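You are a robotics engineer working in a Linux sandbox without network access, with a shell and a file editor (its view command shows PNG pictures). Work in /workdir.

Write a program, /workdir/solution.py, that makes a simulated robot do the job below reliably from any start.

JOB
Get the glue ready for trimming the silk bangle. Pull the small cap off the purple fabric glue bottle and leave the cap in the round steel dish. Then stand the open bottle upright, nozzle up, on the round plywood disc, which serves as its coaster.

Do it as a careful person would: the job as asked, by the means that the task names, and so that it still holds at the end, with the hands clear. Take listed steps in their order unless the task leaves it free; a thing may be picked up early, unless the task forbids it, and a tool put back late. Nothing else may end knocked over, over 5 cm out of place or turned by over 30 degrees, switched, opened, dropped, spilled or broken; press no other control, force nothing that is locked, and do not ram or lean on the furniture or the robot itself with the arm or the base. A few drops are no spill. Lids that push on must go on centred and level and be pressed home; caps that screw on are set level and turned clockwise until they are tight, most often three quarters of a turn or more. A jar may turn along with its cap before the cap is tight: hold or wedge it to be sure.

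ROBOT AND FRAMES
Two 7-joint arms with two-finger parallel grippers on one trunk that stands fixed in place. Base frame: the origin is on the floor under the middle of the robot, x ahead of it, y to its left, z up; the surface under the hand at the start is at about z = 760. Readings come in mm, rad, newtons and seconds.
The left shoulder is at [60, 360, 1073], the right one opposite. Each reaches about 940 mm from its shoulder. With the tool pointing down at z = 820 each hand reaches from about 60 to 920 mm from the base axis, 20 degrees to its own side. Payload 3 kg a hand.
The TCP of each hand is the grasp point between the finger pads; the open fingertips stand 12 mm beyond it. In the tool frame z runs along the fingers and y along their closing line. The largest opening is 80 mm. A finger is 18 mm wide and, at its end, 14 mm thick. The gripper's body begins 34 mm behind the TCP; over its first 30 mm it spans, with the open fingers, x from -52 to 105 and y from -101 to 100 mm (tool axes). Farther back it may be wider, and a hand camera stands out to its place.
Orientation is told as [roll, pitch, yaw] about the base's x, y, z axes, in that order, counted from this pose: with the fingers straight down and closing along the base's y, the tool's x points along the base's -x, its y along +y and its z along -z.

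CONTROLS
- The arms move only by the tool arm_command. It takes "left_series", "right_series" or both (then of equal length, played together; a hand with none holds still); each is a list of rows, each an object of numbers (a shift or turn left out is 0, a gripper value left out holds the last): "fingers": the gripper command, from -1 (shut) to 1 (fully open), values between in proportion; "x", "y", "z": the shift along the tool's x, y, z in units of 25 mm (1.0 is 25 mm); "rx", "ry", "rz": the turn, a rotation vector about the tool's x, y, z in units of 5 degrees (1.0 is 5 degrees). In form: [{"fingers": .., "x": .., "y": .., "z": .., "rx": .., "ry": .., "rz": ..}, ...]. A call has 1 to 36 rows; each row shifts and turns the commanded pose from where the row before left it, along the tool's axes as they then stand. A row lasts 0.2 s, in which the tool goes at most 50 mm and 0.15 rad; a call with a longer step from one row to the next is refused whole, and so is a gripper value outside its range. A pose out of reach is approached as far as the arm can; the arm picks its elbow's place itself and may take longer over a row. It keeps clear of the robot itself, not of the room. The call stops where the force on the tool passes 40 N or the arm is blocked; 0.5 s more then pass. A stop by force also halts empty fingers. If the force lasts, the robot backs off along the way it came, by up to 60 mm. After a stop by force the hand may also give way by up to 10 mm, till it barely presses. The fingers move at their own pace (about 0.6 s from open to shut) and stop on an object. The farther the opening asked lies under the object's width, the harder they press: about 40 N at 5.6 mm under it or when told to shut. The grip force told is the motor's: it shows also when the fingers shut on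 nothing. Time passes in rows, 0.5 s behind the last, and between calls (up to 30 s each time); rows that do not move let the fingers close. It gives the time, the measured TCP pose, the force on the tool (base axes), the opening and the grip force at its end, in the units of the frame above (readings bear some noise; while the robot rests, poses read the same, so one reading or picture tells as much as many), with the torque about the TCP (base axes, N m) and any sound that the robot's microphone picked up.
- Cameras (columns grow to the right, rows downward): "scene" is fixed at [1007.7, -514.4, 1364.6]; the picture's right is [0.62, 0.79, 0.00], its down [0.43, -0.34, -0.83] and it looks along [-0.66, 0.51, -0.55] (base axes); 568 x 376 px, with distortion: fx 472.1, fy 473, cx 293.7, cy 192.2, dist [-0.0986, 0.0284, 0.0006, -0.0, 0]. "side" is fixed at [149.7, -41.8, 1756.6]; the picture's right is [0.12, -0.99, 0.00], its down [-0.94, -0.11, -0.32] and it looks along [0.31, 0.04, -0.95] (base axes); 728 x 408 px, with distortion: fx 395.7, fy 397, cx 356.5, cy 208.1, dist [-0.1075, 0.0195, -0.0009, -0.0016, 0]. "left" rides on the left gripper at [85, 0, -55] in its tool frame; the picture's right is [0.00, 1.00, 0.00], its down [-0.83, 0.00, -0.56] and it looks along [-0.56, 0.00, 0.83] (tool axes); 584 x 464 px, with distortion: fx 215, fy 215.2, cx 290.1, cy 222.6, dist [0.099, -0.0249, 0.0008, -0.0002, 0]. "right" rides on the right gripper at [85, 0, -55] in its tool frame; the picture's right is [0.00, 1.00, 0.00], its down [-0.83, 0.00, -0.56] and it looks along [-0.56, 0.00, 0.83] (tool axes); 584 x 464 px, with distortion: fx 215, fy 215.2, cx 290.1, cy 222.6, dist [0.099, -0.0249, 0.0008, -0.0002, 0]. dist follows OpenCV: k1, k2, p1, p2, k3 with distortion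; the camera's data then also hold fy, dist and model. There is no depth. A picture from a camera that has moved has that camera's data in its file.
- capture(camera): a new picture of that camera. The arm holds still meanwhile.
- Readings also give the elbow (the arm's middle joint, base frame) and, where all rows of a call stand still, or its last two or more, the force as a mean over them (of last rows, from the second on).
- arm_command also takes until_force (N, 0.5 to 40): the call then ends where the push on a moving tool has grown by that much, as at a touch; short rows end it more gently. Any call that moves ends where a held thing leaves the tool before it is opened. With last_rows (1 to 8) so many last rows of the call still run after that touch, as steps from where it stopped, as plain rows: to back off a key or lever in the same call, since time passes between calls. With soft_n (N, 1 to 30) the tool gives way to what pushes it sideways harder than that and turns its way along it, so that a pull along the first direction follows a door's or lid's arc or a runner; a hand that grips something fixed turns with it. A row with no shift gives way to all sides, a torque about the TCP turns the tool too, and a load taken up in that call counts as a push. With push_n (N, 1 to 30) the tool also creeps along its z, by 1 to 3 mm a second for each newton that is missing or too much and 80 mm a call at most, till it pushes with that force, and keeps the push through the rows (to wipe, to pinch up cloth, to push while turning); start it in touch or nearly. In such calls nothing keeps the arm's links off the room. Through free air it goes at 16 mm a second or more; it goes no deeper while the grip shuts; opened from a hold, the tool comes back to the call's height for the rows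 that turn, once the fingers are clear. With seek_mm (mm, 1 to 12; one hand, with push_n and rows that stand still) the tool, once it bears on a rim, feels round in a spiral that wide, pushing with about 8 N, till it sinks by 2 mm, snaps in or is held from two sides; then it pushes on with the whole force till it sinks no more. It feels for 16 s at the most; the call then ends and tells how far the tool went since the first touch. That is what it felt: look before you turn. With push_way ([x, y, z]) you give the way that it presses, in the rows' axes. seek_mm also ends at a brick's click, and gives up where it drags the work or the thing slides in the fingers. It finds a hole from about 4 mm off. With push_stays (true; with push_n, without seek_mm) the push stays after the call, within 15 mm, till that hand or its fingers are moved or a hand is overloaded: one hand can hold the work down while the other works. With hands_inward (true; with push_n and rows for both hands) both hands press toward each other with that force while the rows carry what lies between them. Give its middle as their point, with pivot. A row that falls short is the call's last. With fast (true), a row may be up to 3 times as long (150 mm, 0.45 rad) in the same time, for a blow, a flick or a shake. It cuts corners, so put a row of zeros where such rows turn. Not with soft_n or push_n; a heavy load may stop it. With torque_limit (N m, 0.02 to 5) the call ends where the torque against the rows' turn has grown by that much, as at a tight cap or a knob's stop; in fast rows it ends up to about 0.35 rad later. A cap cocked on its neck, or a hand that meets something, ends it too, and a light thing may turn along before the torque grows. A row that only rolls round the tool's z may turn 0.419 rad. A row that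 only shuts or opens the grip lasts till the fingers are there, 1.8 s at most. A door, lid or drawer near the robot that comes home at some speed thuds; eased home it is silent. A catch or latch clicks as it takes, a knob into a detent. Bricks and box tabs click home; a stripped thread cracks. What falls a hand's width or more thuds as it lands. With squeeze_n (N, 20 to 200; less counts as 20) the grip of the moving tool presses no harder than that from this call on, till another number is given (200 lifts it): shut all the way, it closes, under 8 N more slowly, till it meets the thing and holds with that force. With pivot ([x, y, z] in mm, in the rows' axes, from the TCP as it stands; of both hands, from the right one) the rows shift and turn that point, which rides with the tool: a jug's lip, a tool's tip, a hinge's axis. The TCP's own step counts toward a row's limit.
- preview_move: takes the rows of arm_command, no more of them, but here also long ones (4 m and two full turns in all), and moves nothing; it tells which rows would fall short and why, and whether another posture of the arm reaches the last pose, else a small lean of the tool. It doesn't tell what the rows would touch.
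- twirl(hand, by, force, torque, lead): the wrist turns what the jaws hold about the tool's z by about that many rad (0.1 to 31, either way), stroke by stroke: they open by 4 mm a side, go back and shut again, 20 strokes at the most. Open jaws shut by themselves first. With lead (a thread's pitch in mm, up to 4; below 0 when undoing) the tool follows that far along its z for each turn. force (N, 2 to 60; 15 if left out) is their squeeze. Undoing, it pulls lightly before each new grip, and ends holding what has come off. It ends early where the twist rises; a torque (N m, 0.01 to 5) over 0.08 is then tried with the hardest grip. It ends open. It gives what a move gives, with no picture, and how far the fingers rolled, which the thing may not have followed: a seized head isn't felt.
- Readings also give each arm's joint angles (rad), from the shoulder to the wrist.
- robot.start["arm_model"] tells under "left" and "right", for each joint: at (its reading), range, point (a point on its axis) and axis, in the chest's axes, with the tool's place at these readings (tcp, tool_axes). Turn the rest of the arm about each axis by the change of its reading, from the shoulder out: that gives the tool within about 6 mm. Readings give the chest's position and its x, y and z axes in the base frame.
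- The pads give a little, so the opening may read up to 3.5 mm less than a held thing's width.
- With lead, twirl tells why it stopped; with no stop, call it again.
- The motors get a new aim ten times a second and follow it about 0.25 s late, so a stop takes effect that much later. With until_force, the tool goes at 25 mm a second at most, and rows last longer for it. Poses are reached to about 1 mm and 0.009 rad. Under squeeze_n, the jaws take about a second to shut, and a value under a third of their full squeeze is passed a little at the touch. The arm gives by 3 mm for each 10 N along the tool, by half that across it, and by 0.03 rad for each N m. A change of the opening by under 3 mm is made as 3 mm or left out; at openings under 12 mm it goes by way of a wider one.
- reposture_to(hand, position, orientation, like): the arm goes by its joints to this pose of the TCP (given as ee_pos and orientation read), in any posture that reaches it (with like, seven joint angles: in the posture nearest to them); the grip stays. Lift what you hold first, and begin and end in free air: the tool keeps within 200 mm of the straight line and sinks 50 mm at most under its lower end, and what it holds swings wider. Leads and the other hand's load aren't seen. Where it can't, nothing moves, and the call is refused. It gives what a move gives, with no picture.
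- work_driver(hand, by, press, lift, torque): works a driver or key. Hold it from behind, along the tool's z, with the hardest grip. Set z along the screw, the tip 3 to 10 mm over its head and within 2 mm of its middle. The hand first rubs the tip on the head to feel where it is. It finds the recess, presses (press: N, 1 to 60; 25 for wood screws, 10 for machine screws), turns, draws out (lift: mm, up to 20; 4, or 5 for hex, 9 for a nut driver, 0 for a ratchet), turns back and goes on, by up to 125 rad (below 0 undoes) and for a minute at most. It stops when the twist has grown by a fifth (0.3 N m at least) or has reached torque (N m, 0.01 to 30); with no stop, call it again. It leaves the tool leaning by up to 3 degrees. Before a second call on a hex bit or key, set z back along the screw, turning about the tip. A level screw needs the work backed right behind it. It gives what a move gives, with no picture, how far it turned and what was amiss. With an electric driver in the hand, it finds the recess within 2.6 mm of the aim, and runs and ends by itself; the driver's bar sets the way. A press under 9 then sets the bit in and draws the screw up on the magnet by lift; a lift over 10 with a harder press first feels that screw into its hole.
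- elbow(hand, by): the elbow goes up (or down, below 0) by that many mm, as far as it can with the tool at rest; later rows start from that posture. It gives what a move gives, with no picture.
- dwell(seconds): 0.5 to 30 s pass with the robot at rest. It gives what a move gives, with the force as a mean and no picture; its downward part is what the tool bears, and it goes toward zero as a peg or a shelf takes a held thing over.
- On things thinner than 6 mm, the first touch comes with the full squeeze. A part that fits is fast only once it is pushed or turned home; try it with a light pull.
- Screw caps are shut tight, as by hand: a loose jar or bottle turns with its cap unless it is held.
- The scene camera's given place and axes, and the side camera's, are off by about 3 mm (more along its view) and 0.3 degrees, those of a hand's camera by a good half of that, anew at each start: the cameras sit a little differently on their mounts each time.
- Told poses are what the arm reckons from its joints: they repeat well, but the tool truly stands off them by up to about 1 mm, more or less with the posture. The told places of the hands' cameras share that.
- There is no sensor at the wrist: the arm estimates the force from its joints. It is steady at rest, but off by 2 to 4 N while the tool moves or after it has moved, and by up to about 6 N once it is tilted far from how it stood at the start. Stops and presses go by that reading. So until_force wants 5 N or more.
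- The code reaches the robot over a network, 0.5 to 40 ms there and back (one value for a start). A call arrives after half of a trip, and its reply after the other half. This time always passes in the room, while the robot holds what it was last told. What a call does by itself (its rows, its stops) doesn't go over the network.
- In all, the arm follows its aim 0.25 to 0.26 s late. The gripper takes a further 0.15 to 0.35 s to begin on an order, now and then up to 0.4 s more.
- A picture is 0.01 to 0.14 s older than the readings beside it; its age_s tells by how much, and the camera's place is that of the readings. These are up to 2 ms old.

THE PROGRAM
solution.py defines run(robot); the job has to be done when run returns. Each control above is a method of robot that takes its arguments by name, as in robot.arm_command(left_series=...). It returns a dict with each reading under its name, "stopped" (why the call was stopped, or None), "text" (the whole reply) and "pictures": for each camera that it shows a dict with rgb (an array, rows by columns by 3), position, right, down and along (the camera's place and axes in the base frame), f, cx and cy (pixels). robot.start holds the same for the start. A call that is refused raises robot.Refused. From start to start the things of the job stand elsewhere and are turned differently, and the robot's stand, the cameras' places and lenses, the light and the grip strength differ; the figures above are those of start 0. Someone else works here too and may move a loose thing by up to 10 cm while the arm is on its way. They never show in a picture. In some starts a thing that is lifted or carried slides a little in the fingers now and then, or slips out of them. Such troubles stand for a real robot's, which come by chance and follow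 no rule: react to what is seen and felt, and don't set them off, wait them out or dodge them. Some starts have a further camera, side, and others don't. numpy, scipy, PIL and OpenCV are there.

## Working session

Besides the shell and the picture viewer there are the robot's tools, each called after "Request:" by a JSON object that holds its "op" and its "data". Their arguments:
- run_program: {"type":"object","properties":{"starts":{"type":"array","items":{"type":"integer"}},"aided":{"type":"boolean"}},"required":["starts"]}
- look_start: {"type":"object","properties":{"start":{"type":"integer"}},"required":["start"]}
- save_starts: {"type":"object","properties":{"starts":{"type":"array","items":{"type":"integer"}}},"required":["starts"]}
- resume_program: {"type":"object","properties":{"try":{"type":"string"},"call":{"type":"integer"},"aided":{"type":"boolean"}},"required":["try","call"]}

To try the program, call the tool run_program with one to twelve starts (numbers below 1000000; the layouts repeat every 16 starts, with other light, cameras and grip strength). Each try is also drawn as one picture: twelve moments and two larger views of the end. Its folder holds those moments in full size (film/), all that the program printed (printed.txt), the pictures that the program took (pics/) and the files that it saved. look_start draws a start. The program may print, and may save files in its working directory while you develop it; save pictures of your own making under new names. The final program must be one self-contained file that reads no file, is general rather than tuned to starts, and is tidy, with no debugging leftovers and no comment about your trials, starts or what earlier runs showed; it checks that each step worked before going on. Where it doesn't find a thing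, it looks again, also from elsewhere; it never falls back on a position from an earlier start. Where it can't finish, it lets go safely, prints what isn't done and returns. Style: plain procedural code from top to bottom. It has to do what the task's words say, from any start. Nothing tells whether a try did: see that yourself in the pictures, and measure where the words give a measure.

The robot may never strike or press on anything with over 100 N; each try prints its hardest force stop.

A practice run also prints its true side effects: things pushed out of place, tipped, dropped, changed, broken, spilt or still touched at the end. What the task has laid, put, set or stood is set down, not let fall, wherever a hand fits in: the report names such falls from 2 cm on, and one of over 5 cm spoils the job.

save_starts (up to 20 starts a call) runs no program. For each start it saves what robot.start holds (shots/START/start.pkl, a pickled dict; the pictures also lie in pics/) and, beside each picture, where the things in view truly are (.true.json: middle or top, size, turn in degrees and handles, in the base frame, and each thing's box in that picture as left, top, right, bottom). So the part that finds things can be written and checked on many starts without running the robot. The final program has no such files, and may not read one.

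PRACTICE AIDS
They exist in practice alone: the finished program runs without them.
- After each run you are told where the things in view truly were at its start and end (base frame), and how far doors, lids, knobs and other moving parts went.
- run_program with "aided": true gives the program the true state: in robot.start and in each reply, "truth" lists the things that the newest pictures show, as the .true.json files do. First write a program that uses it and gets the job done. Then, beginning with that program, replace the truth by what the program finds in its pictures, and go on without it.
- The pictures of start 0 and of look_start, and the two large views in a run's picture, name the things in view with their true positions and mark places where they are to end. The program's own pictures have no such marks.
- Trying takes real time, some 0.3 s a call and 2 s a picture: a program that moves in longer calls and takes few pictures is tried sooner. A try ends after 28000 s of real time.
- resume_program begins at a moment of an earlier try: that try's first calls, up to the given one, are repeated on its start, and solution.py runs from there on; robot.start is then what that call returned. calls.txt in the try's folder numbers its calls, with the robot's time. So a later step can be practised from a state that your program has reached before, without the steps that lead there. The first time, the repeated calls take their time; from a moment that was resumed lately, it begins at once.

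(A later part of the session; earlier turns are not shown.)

View /tmp/m_side_0.png

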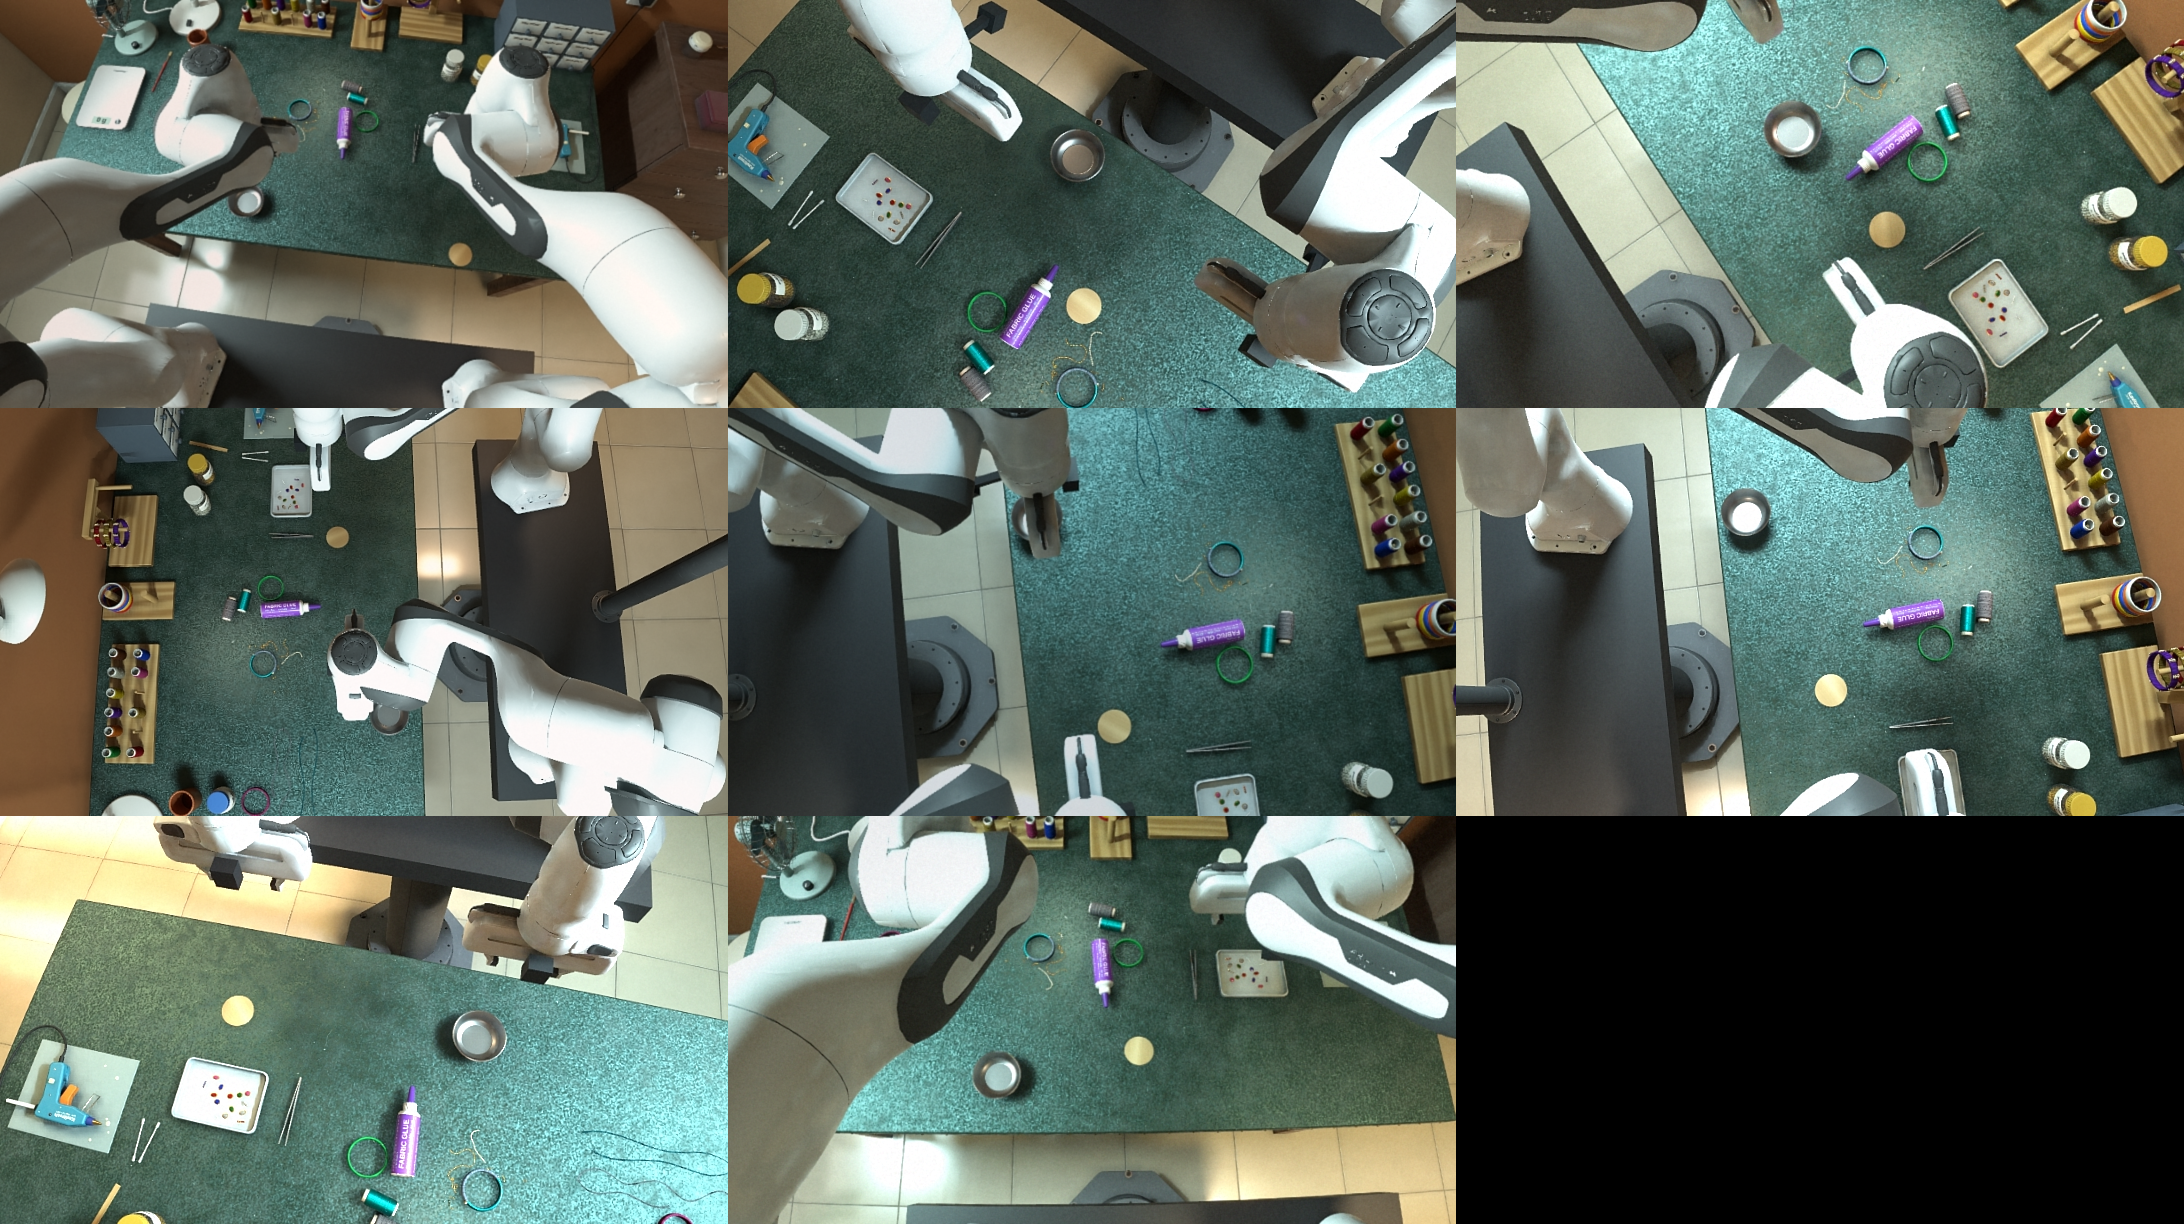

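View /tmp/m_left_0.png

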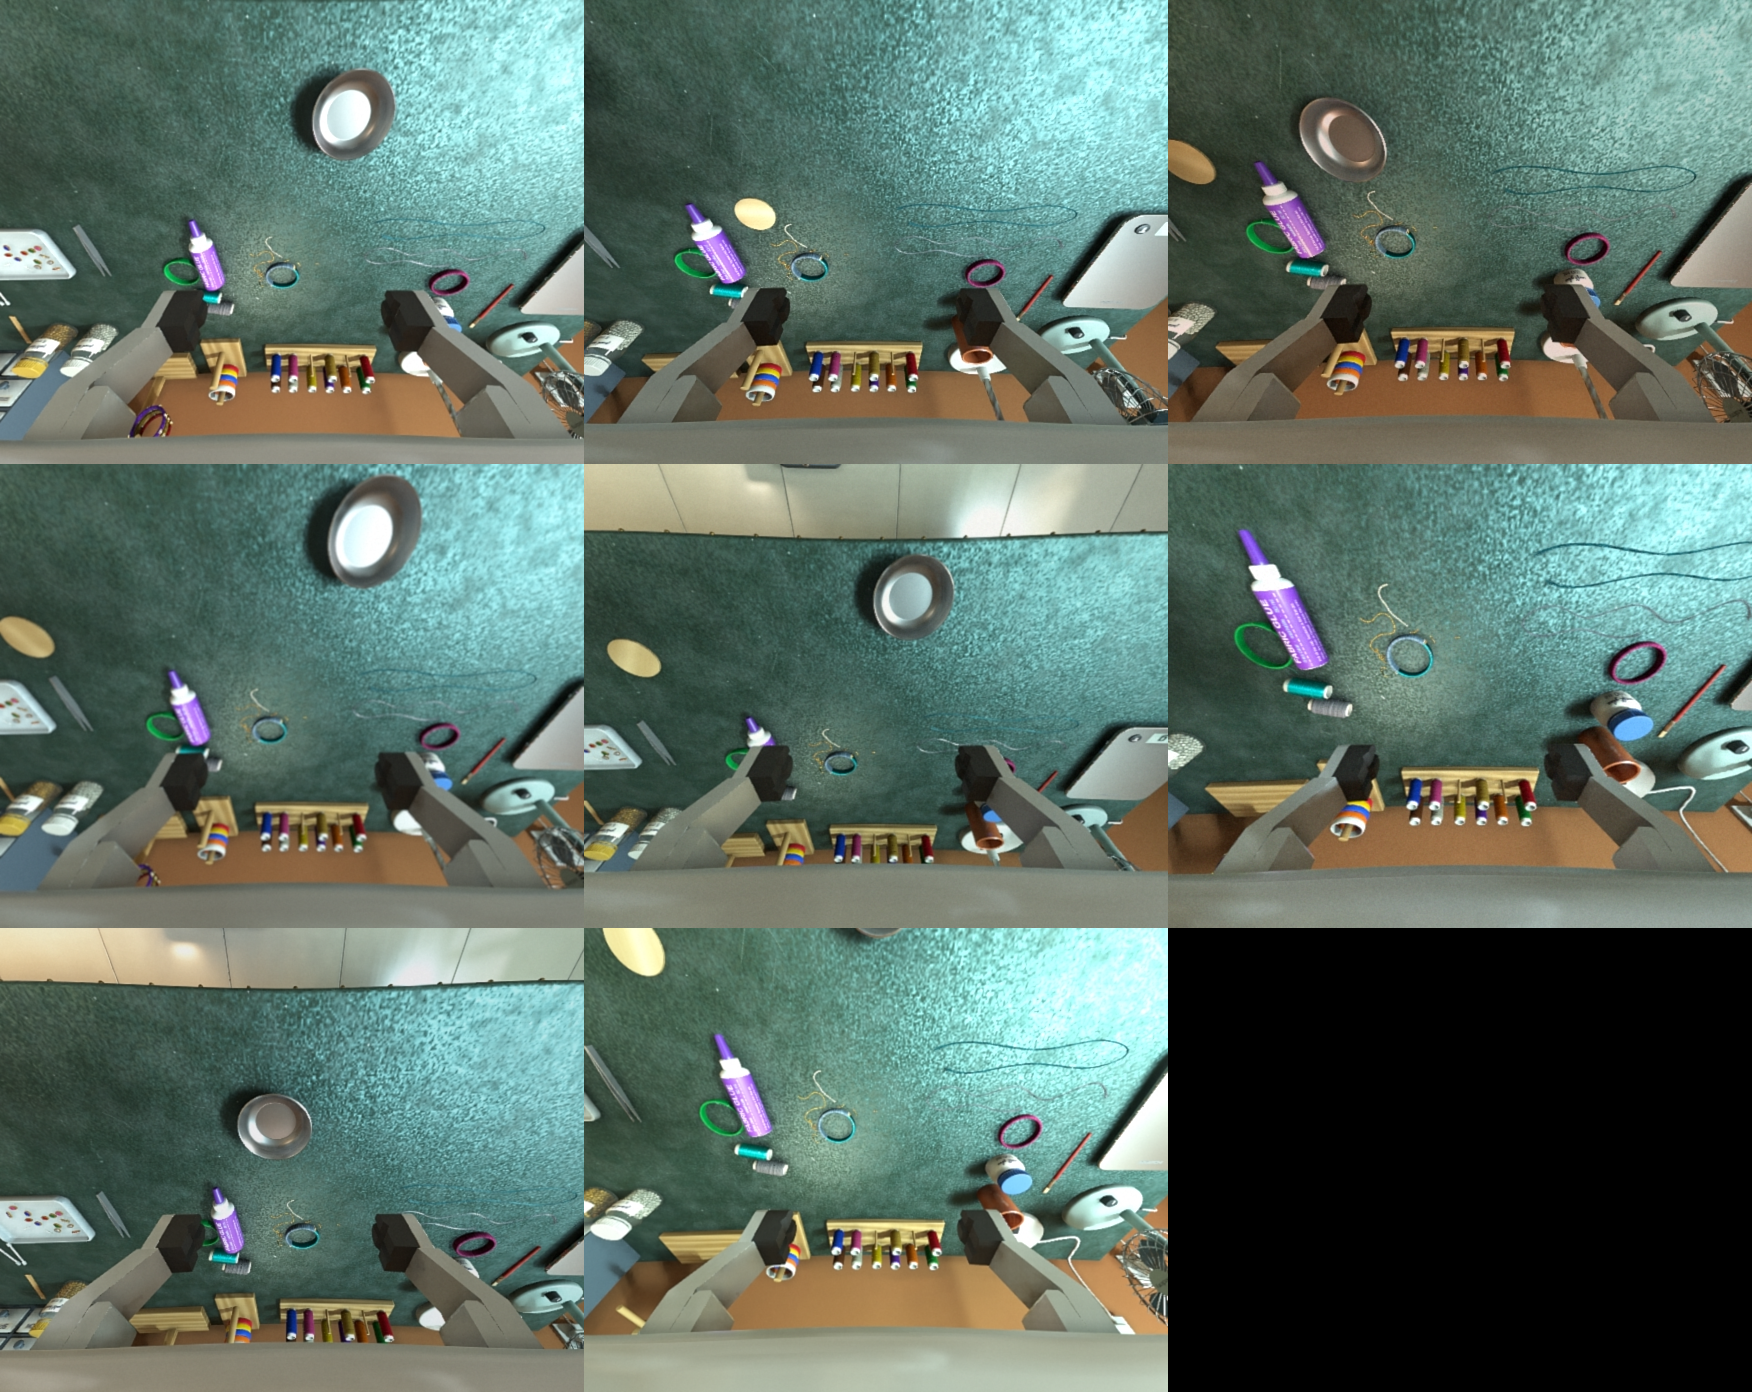

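View /tmp/m_scene_0.png

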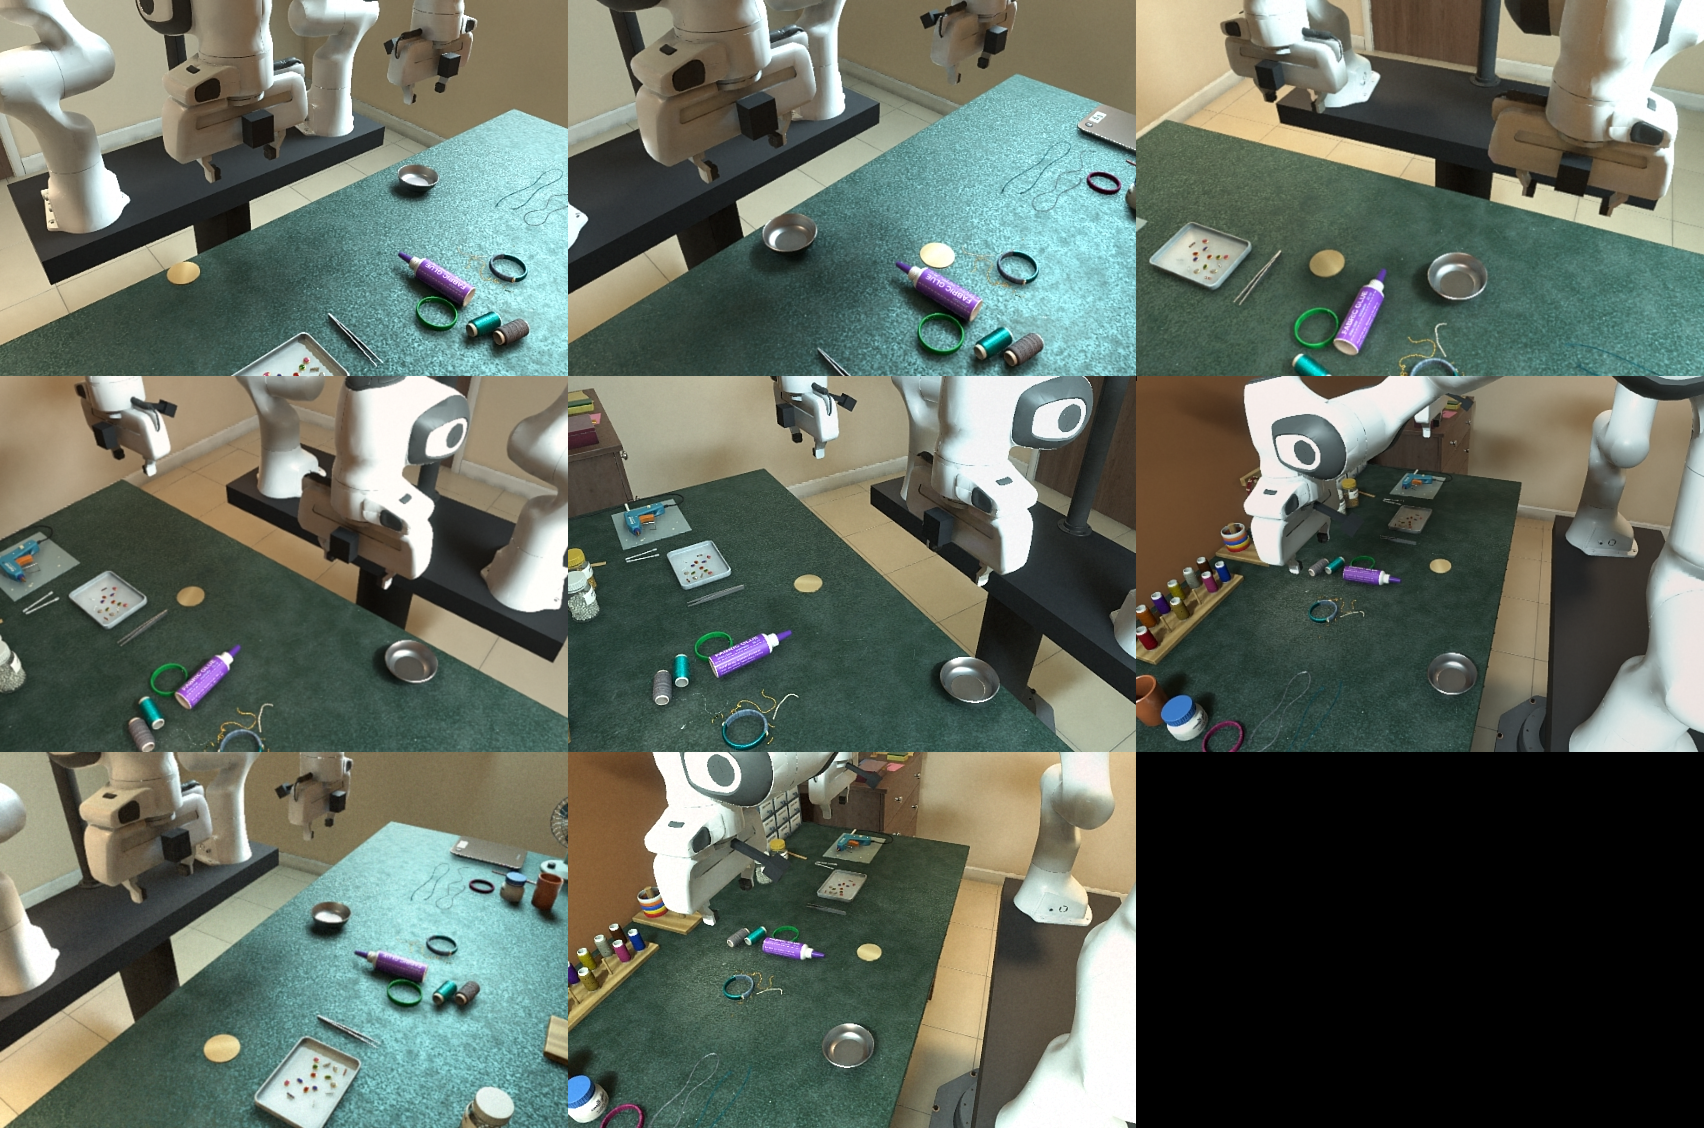

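```bash
mkdir -p /workdir/dev; cd /workdir; cat > dev/kin.py <<'EOF'
import numpy as np, pickle
from scipy.spatial.transform import Rotation as Ro
S=pickle.load(open('/workdir/shots/0/start.pkl','rb'))
AM=S['arm_model']; CH=np.array([0,0,1073.])
def fk(hand,q):
    m=AM[hand]; R=np.eye(3); t=np.zeros(3); pts=[];axs=[]
    for i in range(7):
        p=R@np.array(m['point'][i])+t; a=R@np.array(m['axis'][i]); a/=np.linalg.norm(a)
        pts.append(p+CH);axs.append(a)
        Q=Ro.from_rotvec(a*(q[i]-m['at'][i])).as_matrix()
        R=Q@R; t=Q@(t-p)+p
    return R@np.array(m['tcp'])+t+CH, R@np.array(m['tool_axes']).T, np.array(pts), np.array(axs)
def ik(hand,p,R,q0,it=100):
    q=np.array(q0,float); rg=np.array(AM[hand]['range'])
    for _ in range(it):
        P,Q,pts,axs=fk(hand,q)
        e=np.r_[(p-P)/300,Ro.from_matrix(R@Q.T).as_rotvec()]
        if np.linalg.norm(e)<1e-4: break
        J=np.vstack([np.cross(axs,P-pts).T/300,axs.T])
        dq=J.T@np.linalg.solve(J@J.T+1e-3*np.eye(6),e)
        dq*=min(1,0.2/np.abs(dq).max())
        q=np.clip(q+dq,rg[:,0],rg[:,1])
    return q,np.linalg.norm(e)
def side(az,tilt,up=1):
    az,tilt=np.radians([az,tilt])
    z=np.array([np.cos(az)*np.cos(tilt),np.sin(az)*np.cos(tilt),-np.sin(tilt)])
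    x=np.array([0,0,up*1.]); x=x-z*(x@z); x/=np.linalg.norm(x)
    return np.c_[x,np.cross(z,x),z]
def track(hand,q,p,R,n=30):
    P,Q,_,_=fk(hand,q); rv=Ro.from_matrix(R@Q.T).as_rotvec()
    for s in np.linspace(0,1,n+1)[1:]:
        q,e=ik(hand,P+(p-P)*s,Ro.from_rotvec(rv*s).as_matrix()@Q,q)
    return q,e
if __name__=='__main__':
    np.set_printoptions(precision=2,suppress=True,linewidth=200)
    q0=AM['right']['at']
    R0=Ro.from_euler('y',-12,degrees=True).as_matrix()@np.diag([-1,1,-1.])
    qp,e=track('right',q0,np.array([680,50,900.]),R0); print(qp,e)
    for az in (45,60,90,110):
        qm,e=track('right',qp,np.array([560,0,950.]),side(az,12)); print('az',az,'meet',qm,round(e,3))
        for xy in [(384,-287),(351,-258),(633,124),(645,14),(394,12),(575,-291),(520,95)]:
            q,e=track('right',qm,np.array([*xy,843.]),side(az,12)); P,Q,pts,axs=fk('right',q)
            print('   ',xy,q,round(e,3),'elbow',pts[3].round(),'wrist',pts[4].round())
    q0=AM['left']['at']
    for up in (1,-1):
      for az in (-60,-90,-110):
        q,e=track('left',q0,np.array([560,0,1010.]),side(az,30,up)); P,Q,pts,axs=fk('left',q);print('left',up,az,q,round(e,3),'elbow',pts[3].round(),'wrist',pts[4].round())
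EOF
python3 dev/kin.py
python3 -c "
from PIL import Image
a=Image.open('shots/5/pics/000_left.png').crop((40,50,200,270)).resize((640,880),Image.LANCZOS)
b=Image.open('shots/7/pics/000_scene.png').crop((50,0,270,220)).resize((880,880),Image.LANCZOS)
M=Image.new('RGB',(1520,880));M.paste(a,(0,0));M.paste(b,(640,0));M.save('/tmp/a.png')"
```

```text
[ 0.5   0.71  0.13  1.52 -0.29  0.76  0.79] 4.8977967122589616e-06
az 45 meet [-0.63  1.52  1.35  2.48 -0.01 -0.58  1.65] 0.592
    (384, -287) [-2.01  1.5   0.59  3.04 -0.77 -0.29  1.42] 0.002 elbow [ -34. -669. 1027.] wrist [ 181. -367.  899.]
    (351, -258) [-1.75  1.45  0.4   3.04 -1.11 -0.56  1.64] 0.004 elbow [  36. -684. 1036.] wrist [ 145. -340.  879.]
    (633, 124) [-0.18  1.73  1.28  1.78 -0.19 -0.58  1.7 ] 0.329 elbow [ 378. -338. 1000.] wrist [427.  35. 887.]
    (645, 14) [-0.51  1.73  1.23  2.03 -0.24 -0.58  1.65] 0.241 elbow [ 366. -444.  996.] wrist [441. -74. 887.]
    (394, 12) [-0.71  1.73  0.93  2.74 -0.37 -0.58  1.32] 0.858 elbow [ 333. -509.  975.] wrist [ 196. -151.  892.]
    (575, -291) [-1.56  1.68  1.06  2.58 -0.31 -0.31  1.44] 0.0 elbow [ 136. -668.  997.] wrist [ 372. -371.  897.]
    (520, 95) [-0.35  1.73  1.21  2.25 -0.22 -0.58  1.58] 0.691 elbow [ 375. -393.  995.] wrist [306. -19. 899.]
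az 60 meet [-0.65  0.74  1.2   2.22  2.44  0.5  -0.2 ] 0.0
    (384, -287) [-1.58  0.64  1.07  2.86  1.51  0.81 -0.03] 0.0 elbow [ 130. -581. 1303.] wrist [ 294. -448.  972.]
    (351, -258) [-1.57  0.62  1.08  2.95  1.62  0.82 -0.14] 0.0 elbow [ 134. -576. 1307.] wrist [ 270. -424.  971.]
    (633, 124) [-0.11  1.12  0.89  1.64  2.42  0.45 -0.28] 0.0 elbow [ 372. -331. 1165.] wrist [561. -48. 969.]
    (645, 14) [-0.39  1.06  0.94  1.85  2.2   0.48 -0.16] 0.0 elbow [ 362. -412. 1185.] wrist [ 565. -153.  971.]
    (394, 12) [-0.52  0.82  1.01  2.59  2.64  0.93 -0.57] 0.0 elbow [ 321. -428. 1257.] wrist [ 342. -174.  959.]
    (575, -291) [-1.18  0.84  0.98  2.35  1.49  0.69  0.23] 0.0 elbow [ 226. -580. 1249.] wrist [ 465. -441.  970.]
    (520, 95) [-0.25  0.96  0.93  2.09  2.63  0.68 -0.47] 0.0 elbow [ 355. -368. 1214.] wrist [462. -86. 963.]
az 90 meet [-0.38  0.55  0.82  2.14  1.54  0.88  0.58] 0.0
    (384, -287) [-0.87  0.41  0.49  2.64  1.09  1.25  0.21] 0.0 elbow [ 215. -483. 1333.] wrist [ 366. -472.  970.]
    (351, -258) [-0.86  0.37  0.53  2.74  1.17  1.22  0.14] 0.0 elbow [ 210. -469. 1342.] wrist [ 338. -442.  971.]
    (633, 124) [0.   1.05 0.69 1.58 1.42 0.71 0.62] 0.0 elbow [ 366. -308. 1175.] wrist [582. -64. 956.]
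    (645, 14) [-0.2   0.95  0.65  1.75  1.35  0.84  0.6 ] 0.0 elbow [ 359. -369. 1203.] wrist [ 595. -173.  957.]
    (394, 12) [-0.35  0.65  0.85  2.46  1.88  0.85  0.04] 0.0 elbow [ 302. -383. 1292.] wrist [ 391. -172.  972.]
    (575, -291) [-0.69  0.71  0.48  2.08  1.05  1.25  0.51] 0.0 elbow [ 285. -497. 1266.] wrist [ 532. -478.  961.]
    (520, 95) [-0.14  0.88  0.78  1.99  1.7   0.7   0.3 ] 0.0 elbow [ 346. -342. 1230.] wrist [494. -90. 968.]
az 110 meet [-0.25  0.63  0.64  1.95  1.15  1.17  0.76] 0.0
    (384, -287) [-0.65  0.47  0.35  2.46  0.81  1.4   0.28] 0.0 elbow [ 247. -466. 1319.] wrist [ 424. -469.  969.]
    (351, -258) [-0.63  0.42  0.39  2.58  0.88  1.34  0.23] 0.0 elbow [ 239. -453. 1330.] wrist [ 395. -439.  970.]
    (633, 124) [0.08 1.14 0.56 1.33 1.04 1.07 0.88] 0.0 elbow [ 372. -290. 1142.] wrist [635. -78. 941.]
    (645, 14) [-0.1   1.05  0.52  1.49  1.    1.19  0.81] 0.0 elbow [ 372. -349. 1170.] wrist [ 650. -186.  946.]
    (394, 12) [-0.23  0.65  0.7   2.34  1.4   0.98  0.33] 0.0 elbow [ 307. -364. 1287.] wrist [ 431. -172.  968.]
    (575, -291) [-0.54  0.81  0.36  1.83  0.79  1.52  0.57] 0.0 elbow [ 317. -479. 1236.] wrist [ 594. -483.  958.]
    (520, 95) [-0.05  0.9   0.64  1.85  1.22  0.95  0.61] 0.0 elbow [ 351. -325. 1218.] wrist [537. -98. 956.]
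left 1 -60 [0.39 0.13 0.23 2.21 2.06 0.4  0.79] 0.0 elbow [ 165.  296. 1376.] wrist [ 432.   97. 1167.]
left 1 -90 [0.27 0.2  0.19 2.15 1.43 0.87 0.96] 0.0 elbow [ 193.  307. 1367.] wrist [ 488.  154. 1157.]
left 1 -110 [0.22 0.32 0.17 1.97 1.13 1.18 0.95] 0.0 elbow [ 230.  307. 1347.] wrist [ 545.  169. 1158.]
left -1 -60 [ 0.68  0.13 -0.06  2.22  2.06  0.43 -2.32] 0.0 elbow [ 158.  288. 1376.] wrist [ 430.   97. 1166.]
left -1 -90 [ 0.52  0.2  -0.08  2.15  1.46  0.92 -2.18] 0.0 elbow [ 187.  294. 1367.] wrist [ 488.  154. 1157.]
left -1 -110 [ 0.42  0.32 -0.05  1.96  1.19  1.23 -2.21] 0.0 elbow [ 224.  291. 1347.] wrist [ 546.  168. 1159.]
```

View /tmp/a.png

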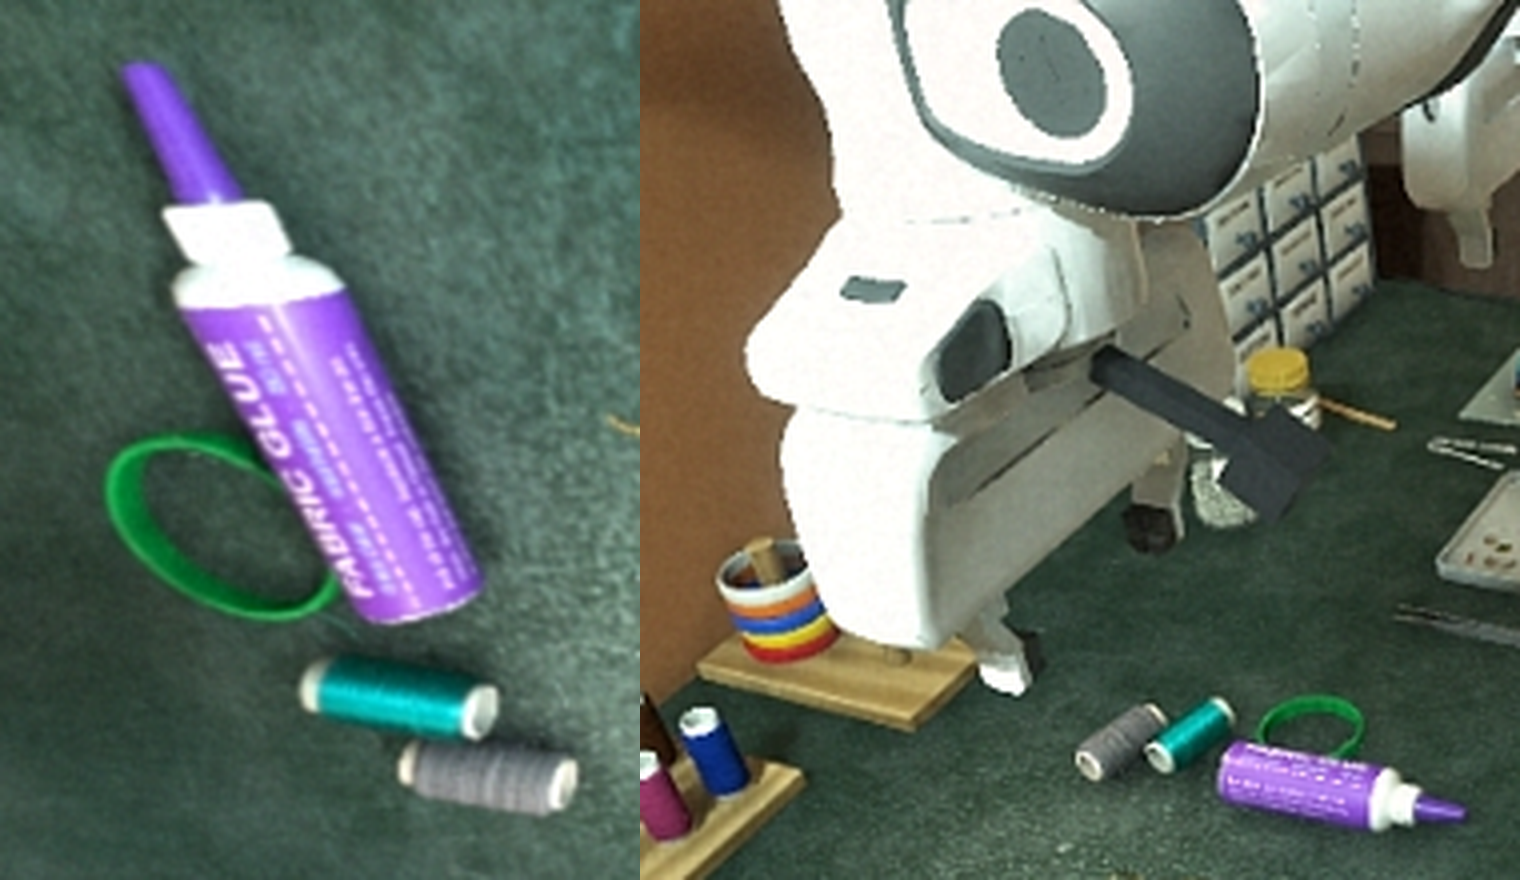

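```bash
cd /workdir; cat > dev/lib0.py <<'EOF'
import numpy as np, pickle
from scipy.spatial.transform import Rotation as Ro
np.set_printoptions(precision=2,suppress=True,linewidth=200)
DOWN=np.diag([-1.,1.,-1.])
G={}
def upd(r):
    G['r']=r
    return r
def pose(h):
    r=G['r']
    return np.array(r[h+'_ee_pos'],float), Ro.from_euler('xyz',r[h+'_orientation']).as_matrix()@DOWN
def rows(P,Q,p,R,mm=30,rad=0.1):
    rv=Ro.from_matrix(R@Q.T).as_rotvec()
    n=int(max(1,np.ceil(np.linalg.norm(p-P)/mm),np.ceil(np.linalg.norm(rv)/rad)))
    out=[];C=Q
    for i in range(n):
        d=C.T@(p-P)/n/25; w=np.degrees(C.T@rv/n)/5
        out.append(dict(zip(('x','y','z','rx','ry','rz'),map(float,np.r_[d,w]))))
        C=Ro.from_rotvec(rv/n).as_matrix()@C
    return out
def say(h,tag):
    r=G['r']
    print(tag,h,'t',r['t'],r[h+'_ee_pos'],r[h+'_orientation'],'F',r[h+'_wrist_force'],'w',r[h+'_grip_width'],r[h+'_finger_force'],'q',r[h+'_joint angles'],r['stopped'])
def move(h,p,R=None,mm=30,rad=0.1,f=None,**kw):
    P,Q=pose(h); R=Q if R is None else R; p=np.array(p,float)
    rs=rows(P,Q,p,R,mm,rad)
    if f is not None: rs[0]['fingers']=f
    for i in range(0,len(rs),36):
        upd(G['robot'].arm_command(**{h+'_series':rs[i:i+36]},**kw))
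        if G['r']['stopped']: break
    P,Q=pose(h)
    say(h,'move err %s %.3f'%(P-p,np.linalg.norm(Ro.from_matrix(R@Q.T).as_rotvec())))
def grip(h,f,**kw):
    upd(G['robot'].arm_command(**{h+'_series':[{'fingers':f},{},{}]},**kw)); say(h,'grip')
def cap(c,tag):
    r=G['robot'].capture(camera=c)
    pickle.dump(r,open(f'{tag}_{c}.pkl','wb'))
    for t in r.get('truth',[]) if isinstance(r.get('truth',[]),list) else r['truth']['things']:
        if 'glue' in t['name']: print('   truth',tag,c,{k:v for k,v in t.items() if k!='size'})
    return r
def side(az,tilt,up=1):
    az,tilt=np.radians([az,tilt])
    z=np.array([np.cos(az)*np.cos(tilt),np.sin(az)*np.cos(tilt),-np.sin(tilt)])
    x=np.array([0,0,up*1.]); x=x-z*(x@z); x/=np.linalg.norm(x)
    return np.c_[x,np.cross(z,x),z]
def rot(ax,deg): return Ro.from_euler(ax,deg,degrees=True).as_matrix()
EOF
cat dev/lib0.py > solution.py; cat >> solution.py <<'EOF'
def run(robot):
    G['robot']=robot; upd(robot.start)
    T=robot.start['truth']; print(type(T))
    T={t['name']:t for t in (T if isinstance(T,list) else T['things'])}
    b=np.array(T['fabric glue bottle']['centre']); a=rot('z',4)@np.array([-1,0,0.])
    base=b-73*a
    R=rot('z',4)@rot('y',-12)@DOWN
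    g=base+78*a
    move('left',[480,330,1030])
    print(G['r']['text']); print(G['r'].keys(), list(G['r']['pictures']))
    move('right',g-R[:,2]*150,R); cap('right','a')
    move('right',g-R[:,2]*70,R,f=0.5); cap('right','b')
    move('right',g,R,mm=10,until_force=10); cap('right','c')
    grip('right',-1,squeeze_n=30); cap('right','d')
    move('right',g+[0,0,100],R,mm=15); cap('right','e')
    M=np.array([540,0,930.])
    move('right',M,side(90,12)); cap('right','f'); cap('scene','f'); cap('side','f')
    c=M+[0,0,58]
    L=side(-90,25)
    move('left',c-L[:,2]*120,L); cap('left','g')
    move('left',c-L[:,2]*50,L,f=0.0); cap('left','h')
    move('left',c,L,mm=10,until_force=10); cap('left','i'); cap('right','i'); cap('scene','i'); cap('side','i')
    grip('left',-1,squeeze_n=40)
    for k in range(8):
        move('left',c+[0,0,2.5*(k+1)],L,mm=3); say('right','  ')
    move('left',c+[0,0,40],L,mm=5); cap('left','j'); cap('right','j'); cap('scene','j')
    move('left',c+[0,0,40]-L[:,2]*100,L); cap('left','k'); cap('right','k')
EOF
```

```text
(no output)
```

Request:
{"op": "run_program", "data": {"starts": [2], "aided": true}}

```text
start 2: the program ran to its end; ended at 36 s after 40 calls; force stops 0; side effects: glue bottle is still touched; glue bottle/cap is still touched; picture: runs/002_start2/film.png
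truly, at the start (base frame, mm): fabric glue bottle middle [682.0, 53.0, 779.0], turned 94.0 degrees; steel dish middle [578.0, 167.0, 776.0], turned 35.0 degrees; plywood pendant disc middle [614.0, -58.0, 761.0], turned -117.0 degrees; tweezer leg middle [673.0, -149.0, 764.0], turned to -0.0 degrees (shut 0.0, open 5.0); tweezers middle [685.0, -144.0, 764.0], turned -2.0 degrees; pearl bead chain middle [679.0, 174.0, 761.0]; round stone middle [671.0, -230.0, 765.0], turned 35.0 degrees; round stone middle [677.0, -243.0, 765.0], turned -14.0 degrees; peacock silk bangle middle [751.0, 192.0, 766.0], turned -90.0 degrees; oval stone middle [656.0, -293.0, 765.0], turned -83.0 degrees; round stone middle [683.0, -259.0, 765.0], turned 57.0 degrees; oval stone middle [670.0, -279.0, 765.0], turned -11.0 degrees; gold ball chain middle [723.0, 151.0, 761.0]; silk strand middle [636.0, 501.0, 761.0]; glue cap middle [619.0, 49.0, 779.0], turned 94.0 degrees; oval stone middle [706.0, -230.0, 765.0], turned -57.0 degrees
truly, at the end (base frame, mm): fabric glue bottle middle [540.0, 0.0, 925.0], turned -15.0 degrees; steel dish middle [578.0, 167.0, 776.0], turned 35.0 degrees; plywood pendant disc middle [614.0, -58.0, 761.0], turned -117.0 degrees; glue cap middle [541.0, 91.0, 1069.0], turned -16.0 degrees; thread wisp middle [706.0, 8.0, 767.0]; plastic bangle middle [736.0, -4.0, 766.0], turned -90.0 degrees; tweezers middle [685.0, -144.0, 764.0], turned -2.0 degrees; tweezer leg middle [673.0, -149.0, 764.0], turned to -0.0 degrees (shut 0.0, open 5.0); pearl bead chain middle [679.0, 174.0, 761.0]; gold ball chain middle [723.0, 151.0, 761.0]; silk thread spool middle [803.0, 30.0, 774.0], turned 166.0 degrees; round stone middle [671.0, -230.0, 765.0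], turned 35.0 degrees; silver thread end middle [792.0, 103.0, 760.0]; round stone middle [677.0, -243.0, 765.0], turned -14.0 degrees; oval stone middle [706.0, -230.0, 765.0], turned -57.0 degrees; peacock silk bangle middle [751.0, 192.0, 766.0], turned -90.0 degrees
truly, parts that move: tweezer leg turns from 0 (shut) to 5 (open) degrees: -0 at the start, -0 to -0 on the way, -0 at the end
95, 0.182, 0.155, 2.217, 1.56, 0.937, 0.843] None
   right t 31.8 [540.2, 0.7, 930.4] [0.012, 1.358, -1.562] F [1.1, 0.0, 3.9] w 38.1 29.8 q [-0.361, 0.546, 0.801, 2.192, 1.592, 0.876, 0.506] None
move err [ 0.2 -0.  -0.2] 0.004 left t 32.5 [540.2, -0.0, 1005.3] [-0.002, 1.138, 1.571] F [0.8, 0.4, -0.8] w 11.5 38.4 q [0.295, 0.176, 0.155, 2.218, 1.557, 0.937, 0.848] None
   right t 32.5 [540.3, 0.7, 930.4] [0.01, 1.358, -1.564] F [1.4, 0.3, 3.8] w 38.1 29.8 q [-0.361, 0.546, 0.801, 2.192, 1.592, 0.876, 0.506] None
move err [ 0.2  0.1 -0.1] 0.008 left t 33.2 [540.2, 0.1, 1007.9] [0.005, 1.131, 1.569] F [1.1, -0.7, -1.5] w 11.5 38.2 q [0.295, 0.173, 0.154, 2.213, 1.536, 0.941, 0.866] None
   right t 33.2 [540.3, 0.7, 930.4] [0.01, 1.358, -1.564] F [1.2, 0.1, 3.9] w 38.1 28.9 q [-0.361, 0.546, 0.801, 2.192, 1.592, 0.876, 0.506] None
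move err [-0.7 -0.1  0. ] 0.008 left t 34.7 [539.3, -0.1, 1028.0] [-0.01, 1.128, 1.564] F [2.5, -0.1, -1.5] w 11.5 37.5 q [0.297, 0.129, 0.155, 2.22, 1.522, 0.932, 0.906] None
   truth j left {'name': 'fabric glue bottle', 'centre': [540.0, 0.0, 926.0], 'yaw': -15.0, 'tilt': 0, 'foot_top_z': [852.0, 999.0]}
   truth j left {'name': 'glue cap', 'centre': [539.0, 0.0, 1028.0], 'yaw': -15.0, 'tilt': 0, 'foot_top_z': [1013.0, 1043.0]}
   truth j right {'name': 'fabric glue bottle', 'centre': [540.0, 0.0, 926.0], 'yaw': -15.0, 'tilt': 0, 'foot_top_z': [852.0, 999.0]}
   truth j right {'name': 'glue cap', 'centre': [539.0, 0.0, 1028.0], 'yaw': -15.0, 'tilt': 0, 'foot_top_z': [1013.0, 1043.0]}
   truth j scene {'name': 'fabric glue bottle', 'centre': [540.0, 0.0, 926.0], 'yaw': -15.0, 'tilt': 0, 'foot_top_z': [852.0, 999.0]}
   truth j scene {'name': 'glue cap', 'centre': [539.0, 0.0, 1028.0], 'yaw': -15.0, 'tilt': 0, 'foot_top_z': [1013.0, 1043.0]}
move err [ 0.3   0.07 -0.46] 0.004 left t 36.2 [540.3, 90.7, 1069.8] [0.003, 1.138, 1.574] F [1.0, 0.0, -0.8] w 11.5 38.2 q [0.187, -0.021, 0.059, 2.302, 1.377, 1.114, 0.96] None
   truth k left {'name': 'fabric glue bottle', 'centre': [540.0, 0.0, 926.0], 'yaw': -15.0, 'tilt': 0, 'foot_top_z': [852.0, 999.0]}
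   truth k left {'name': 'glue cap', 'centre': [541.0, 91.0, 1069.0], 'yaw': -15.0, 'tilt': 0, 'foot_top_z': [1055.0, 1084.0]}
   truth k right {'name': 'fabric glue bottle', 'centre': [540.0, 0.0, 925.0], 'yaw': -15.0, 'tilt': 0, 'foot_top_z': [852.0, 999.0]}
   truth k right {'name': 'glue cap', 'centre': [541.0, 91.0, 1069.0], 'yaw': -16.0, 'tilt': 1, 'foot_top_z': [1054.0, 1084.0]}
```

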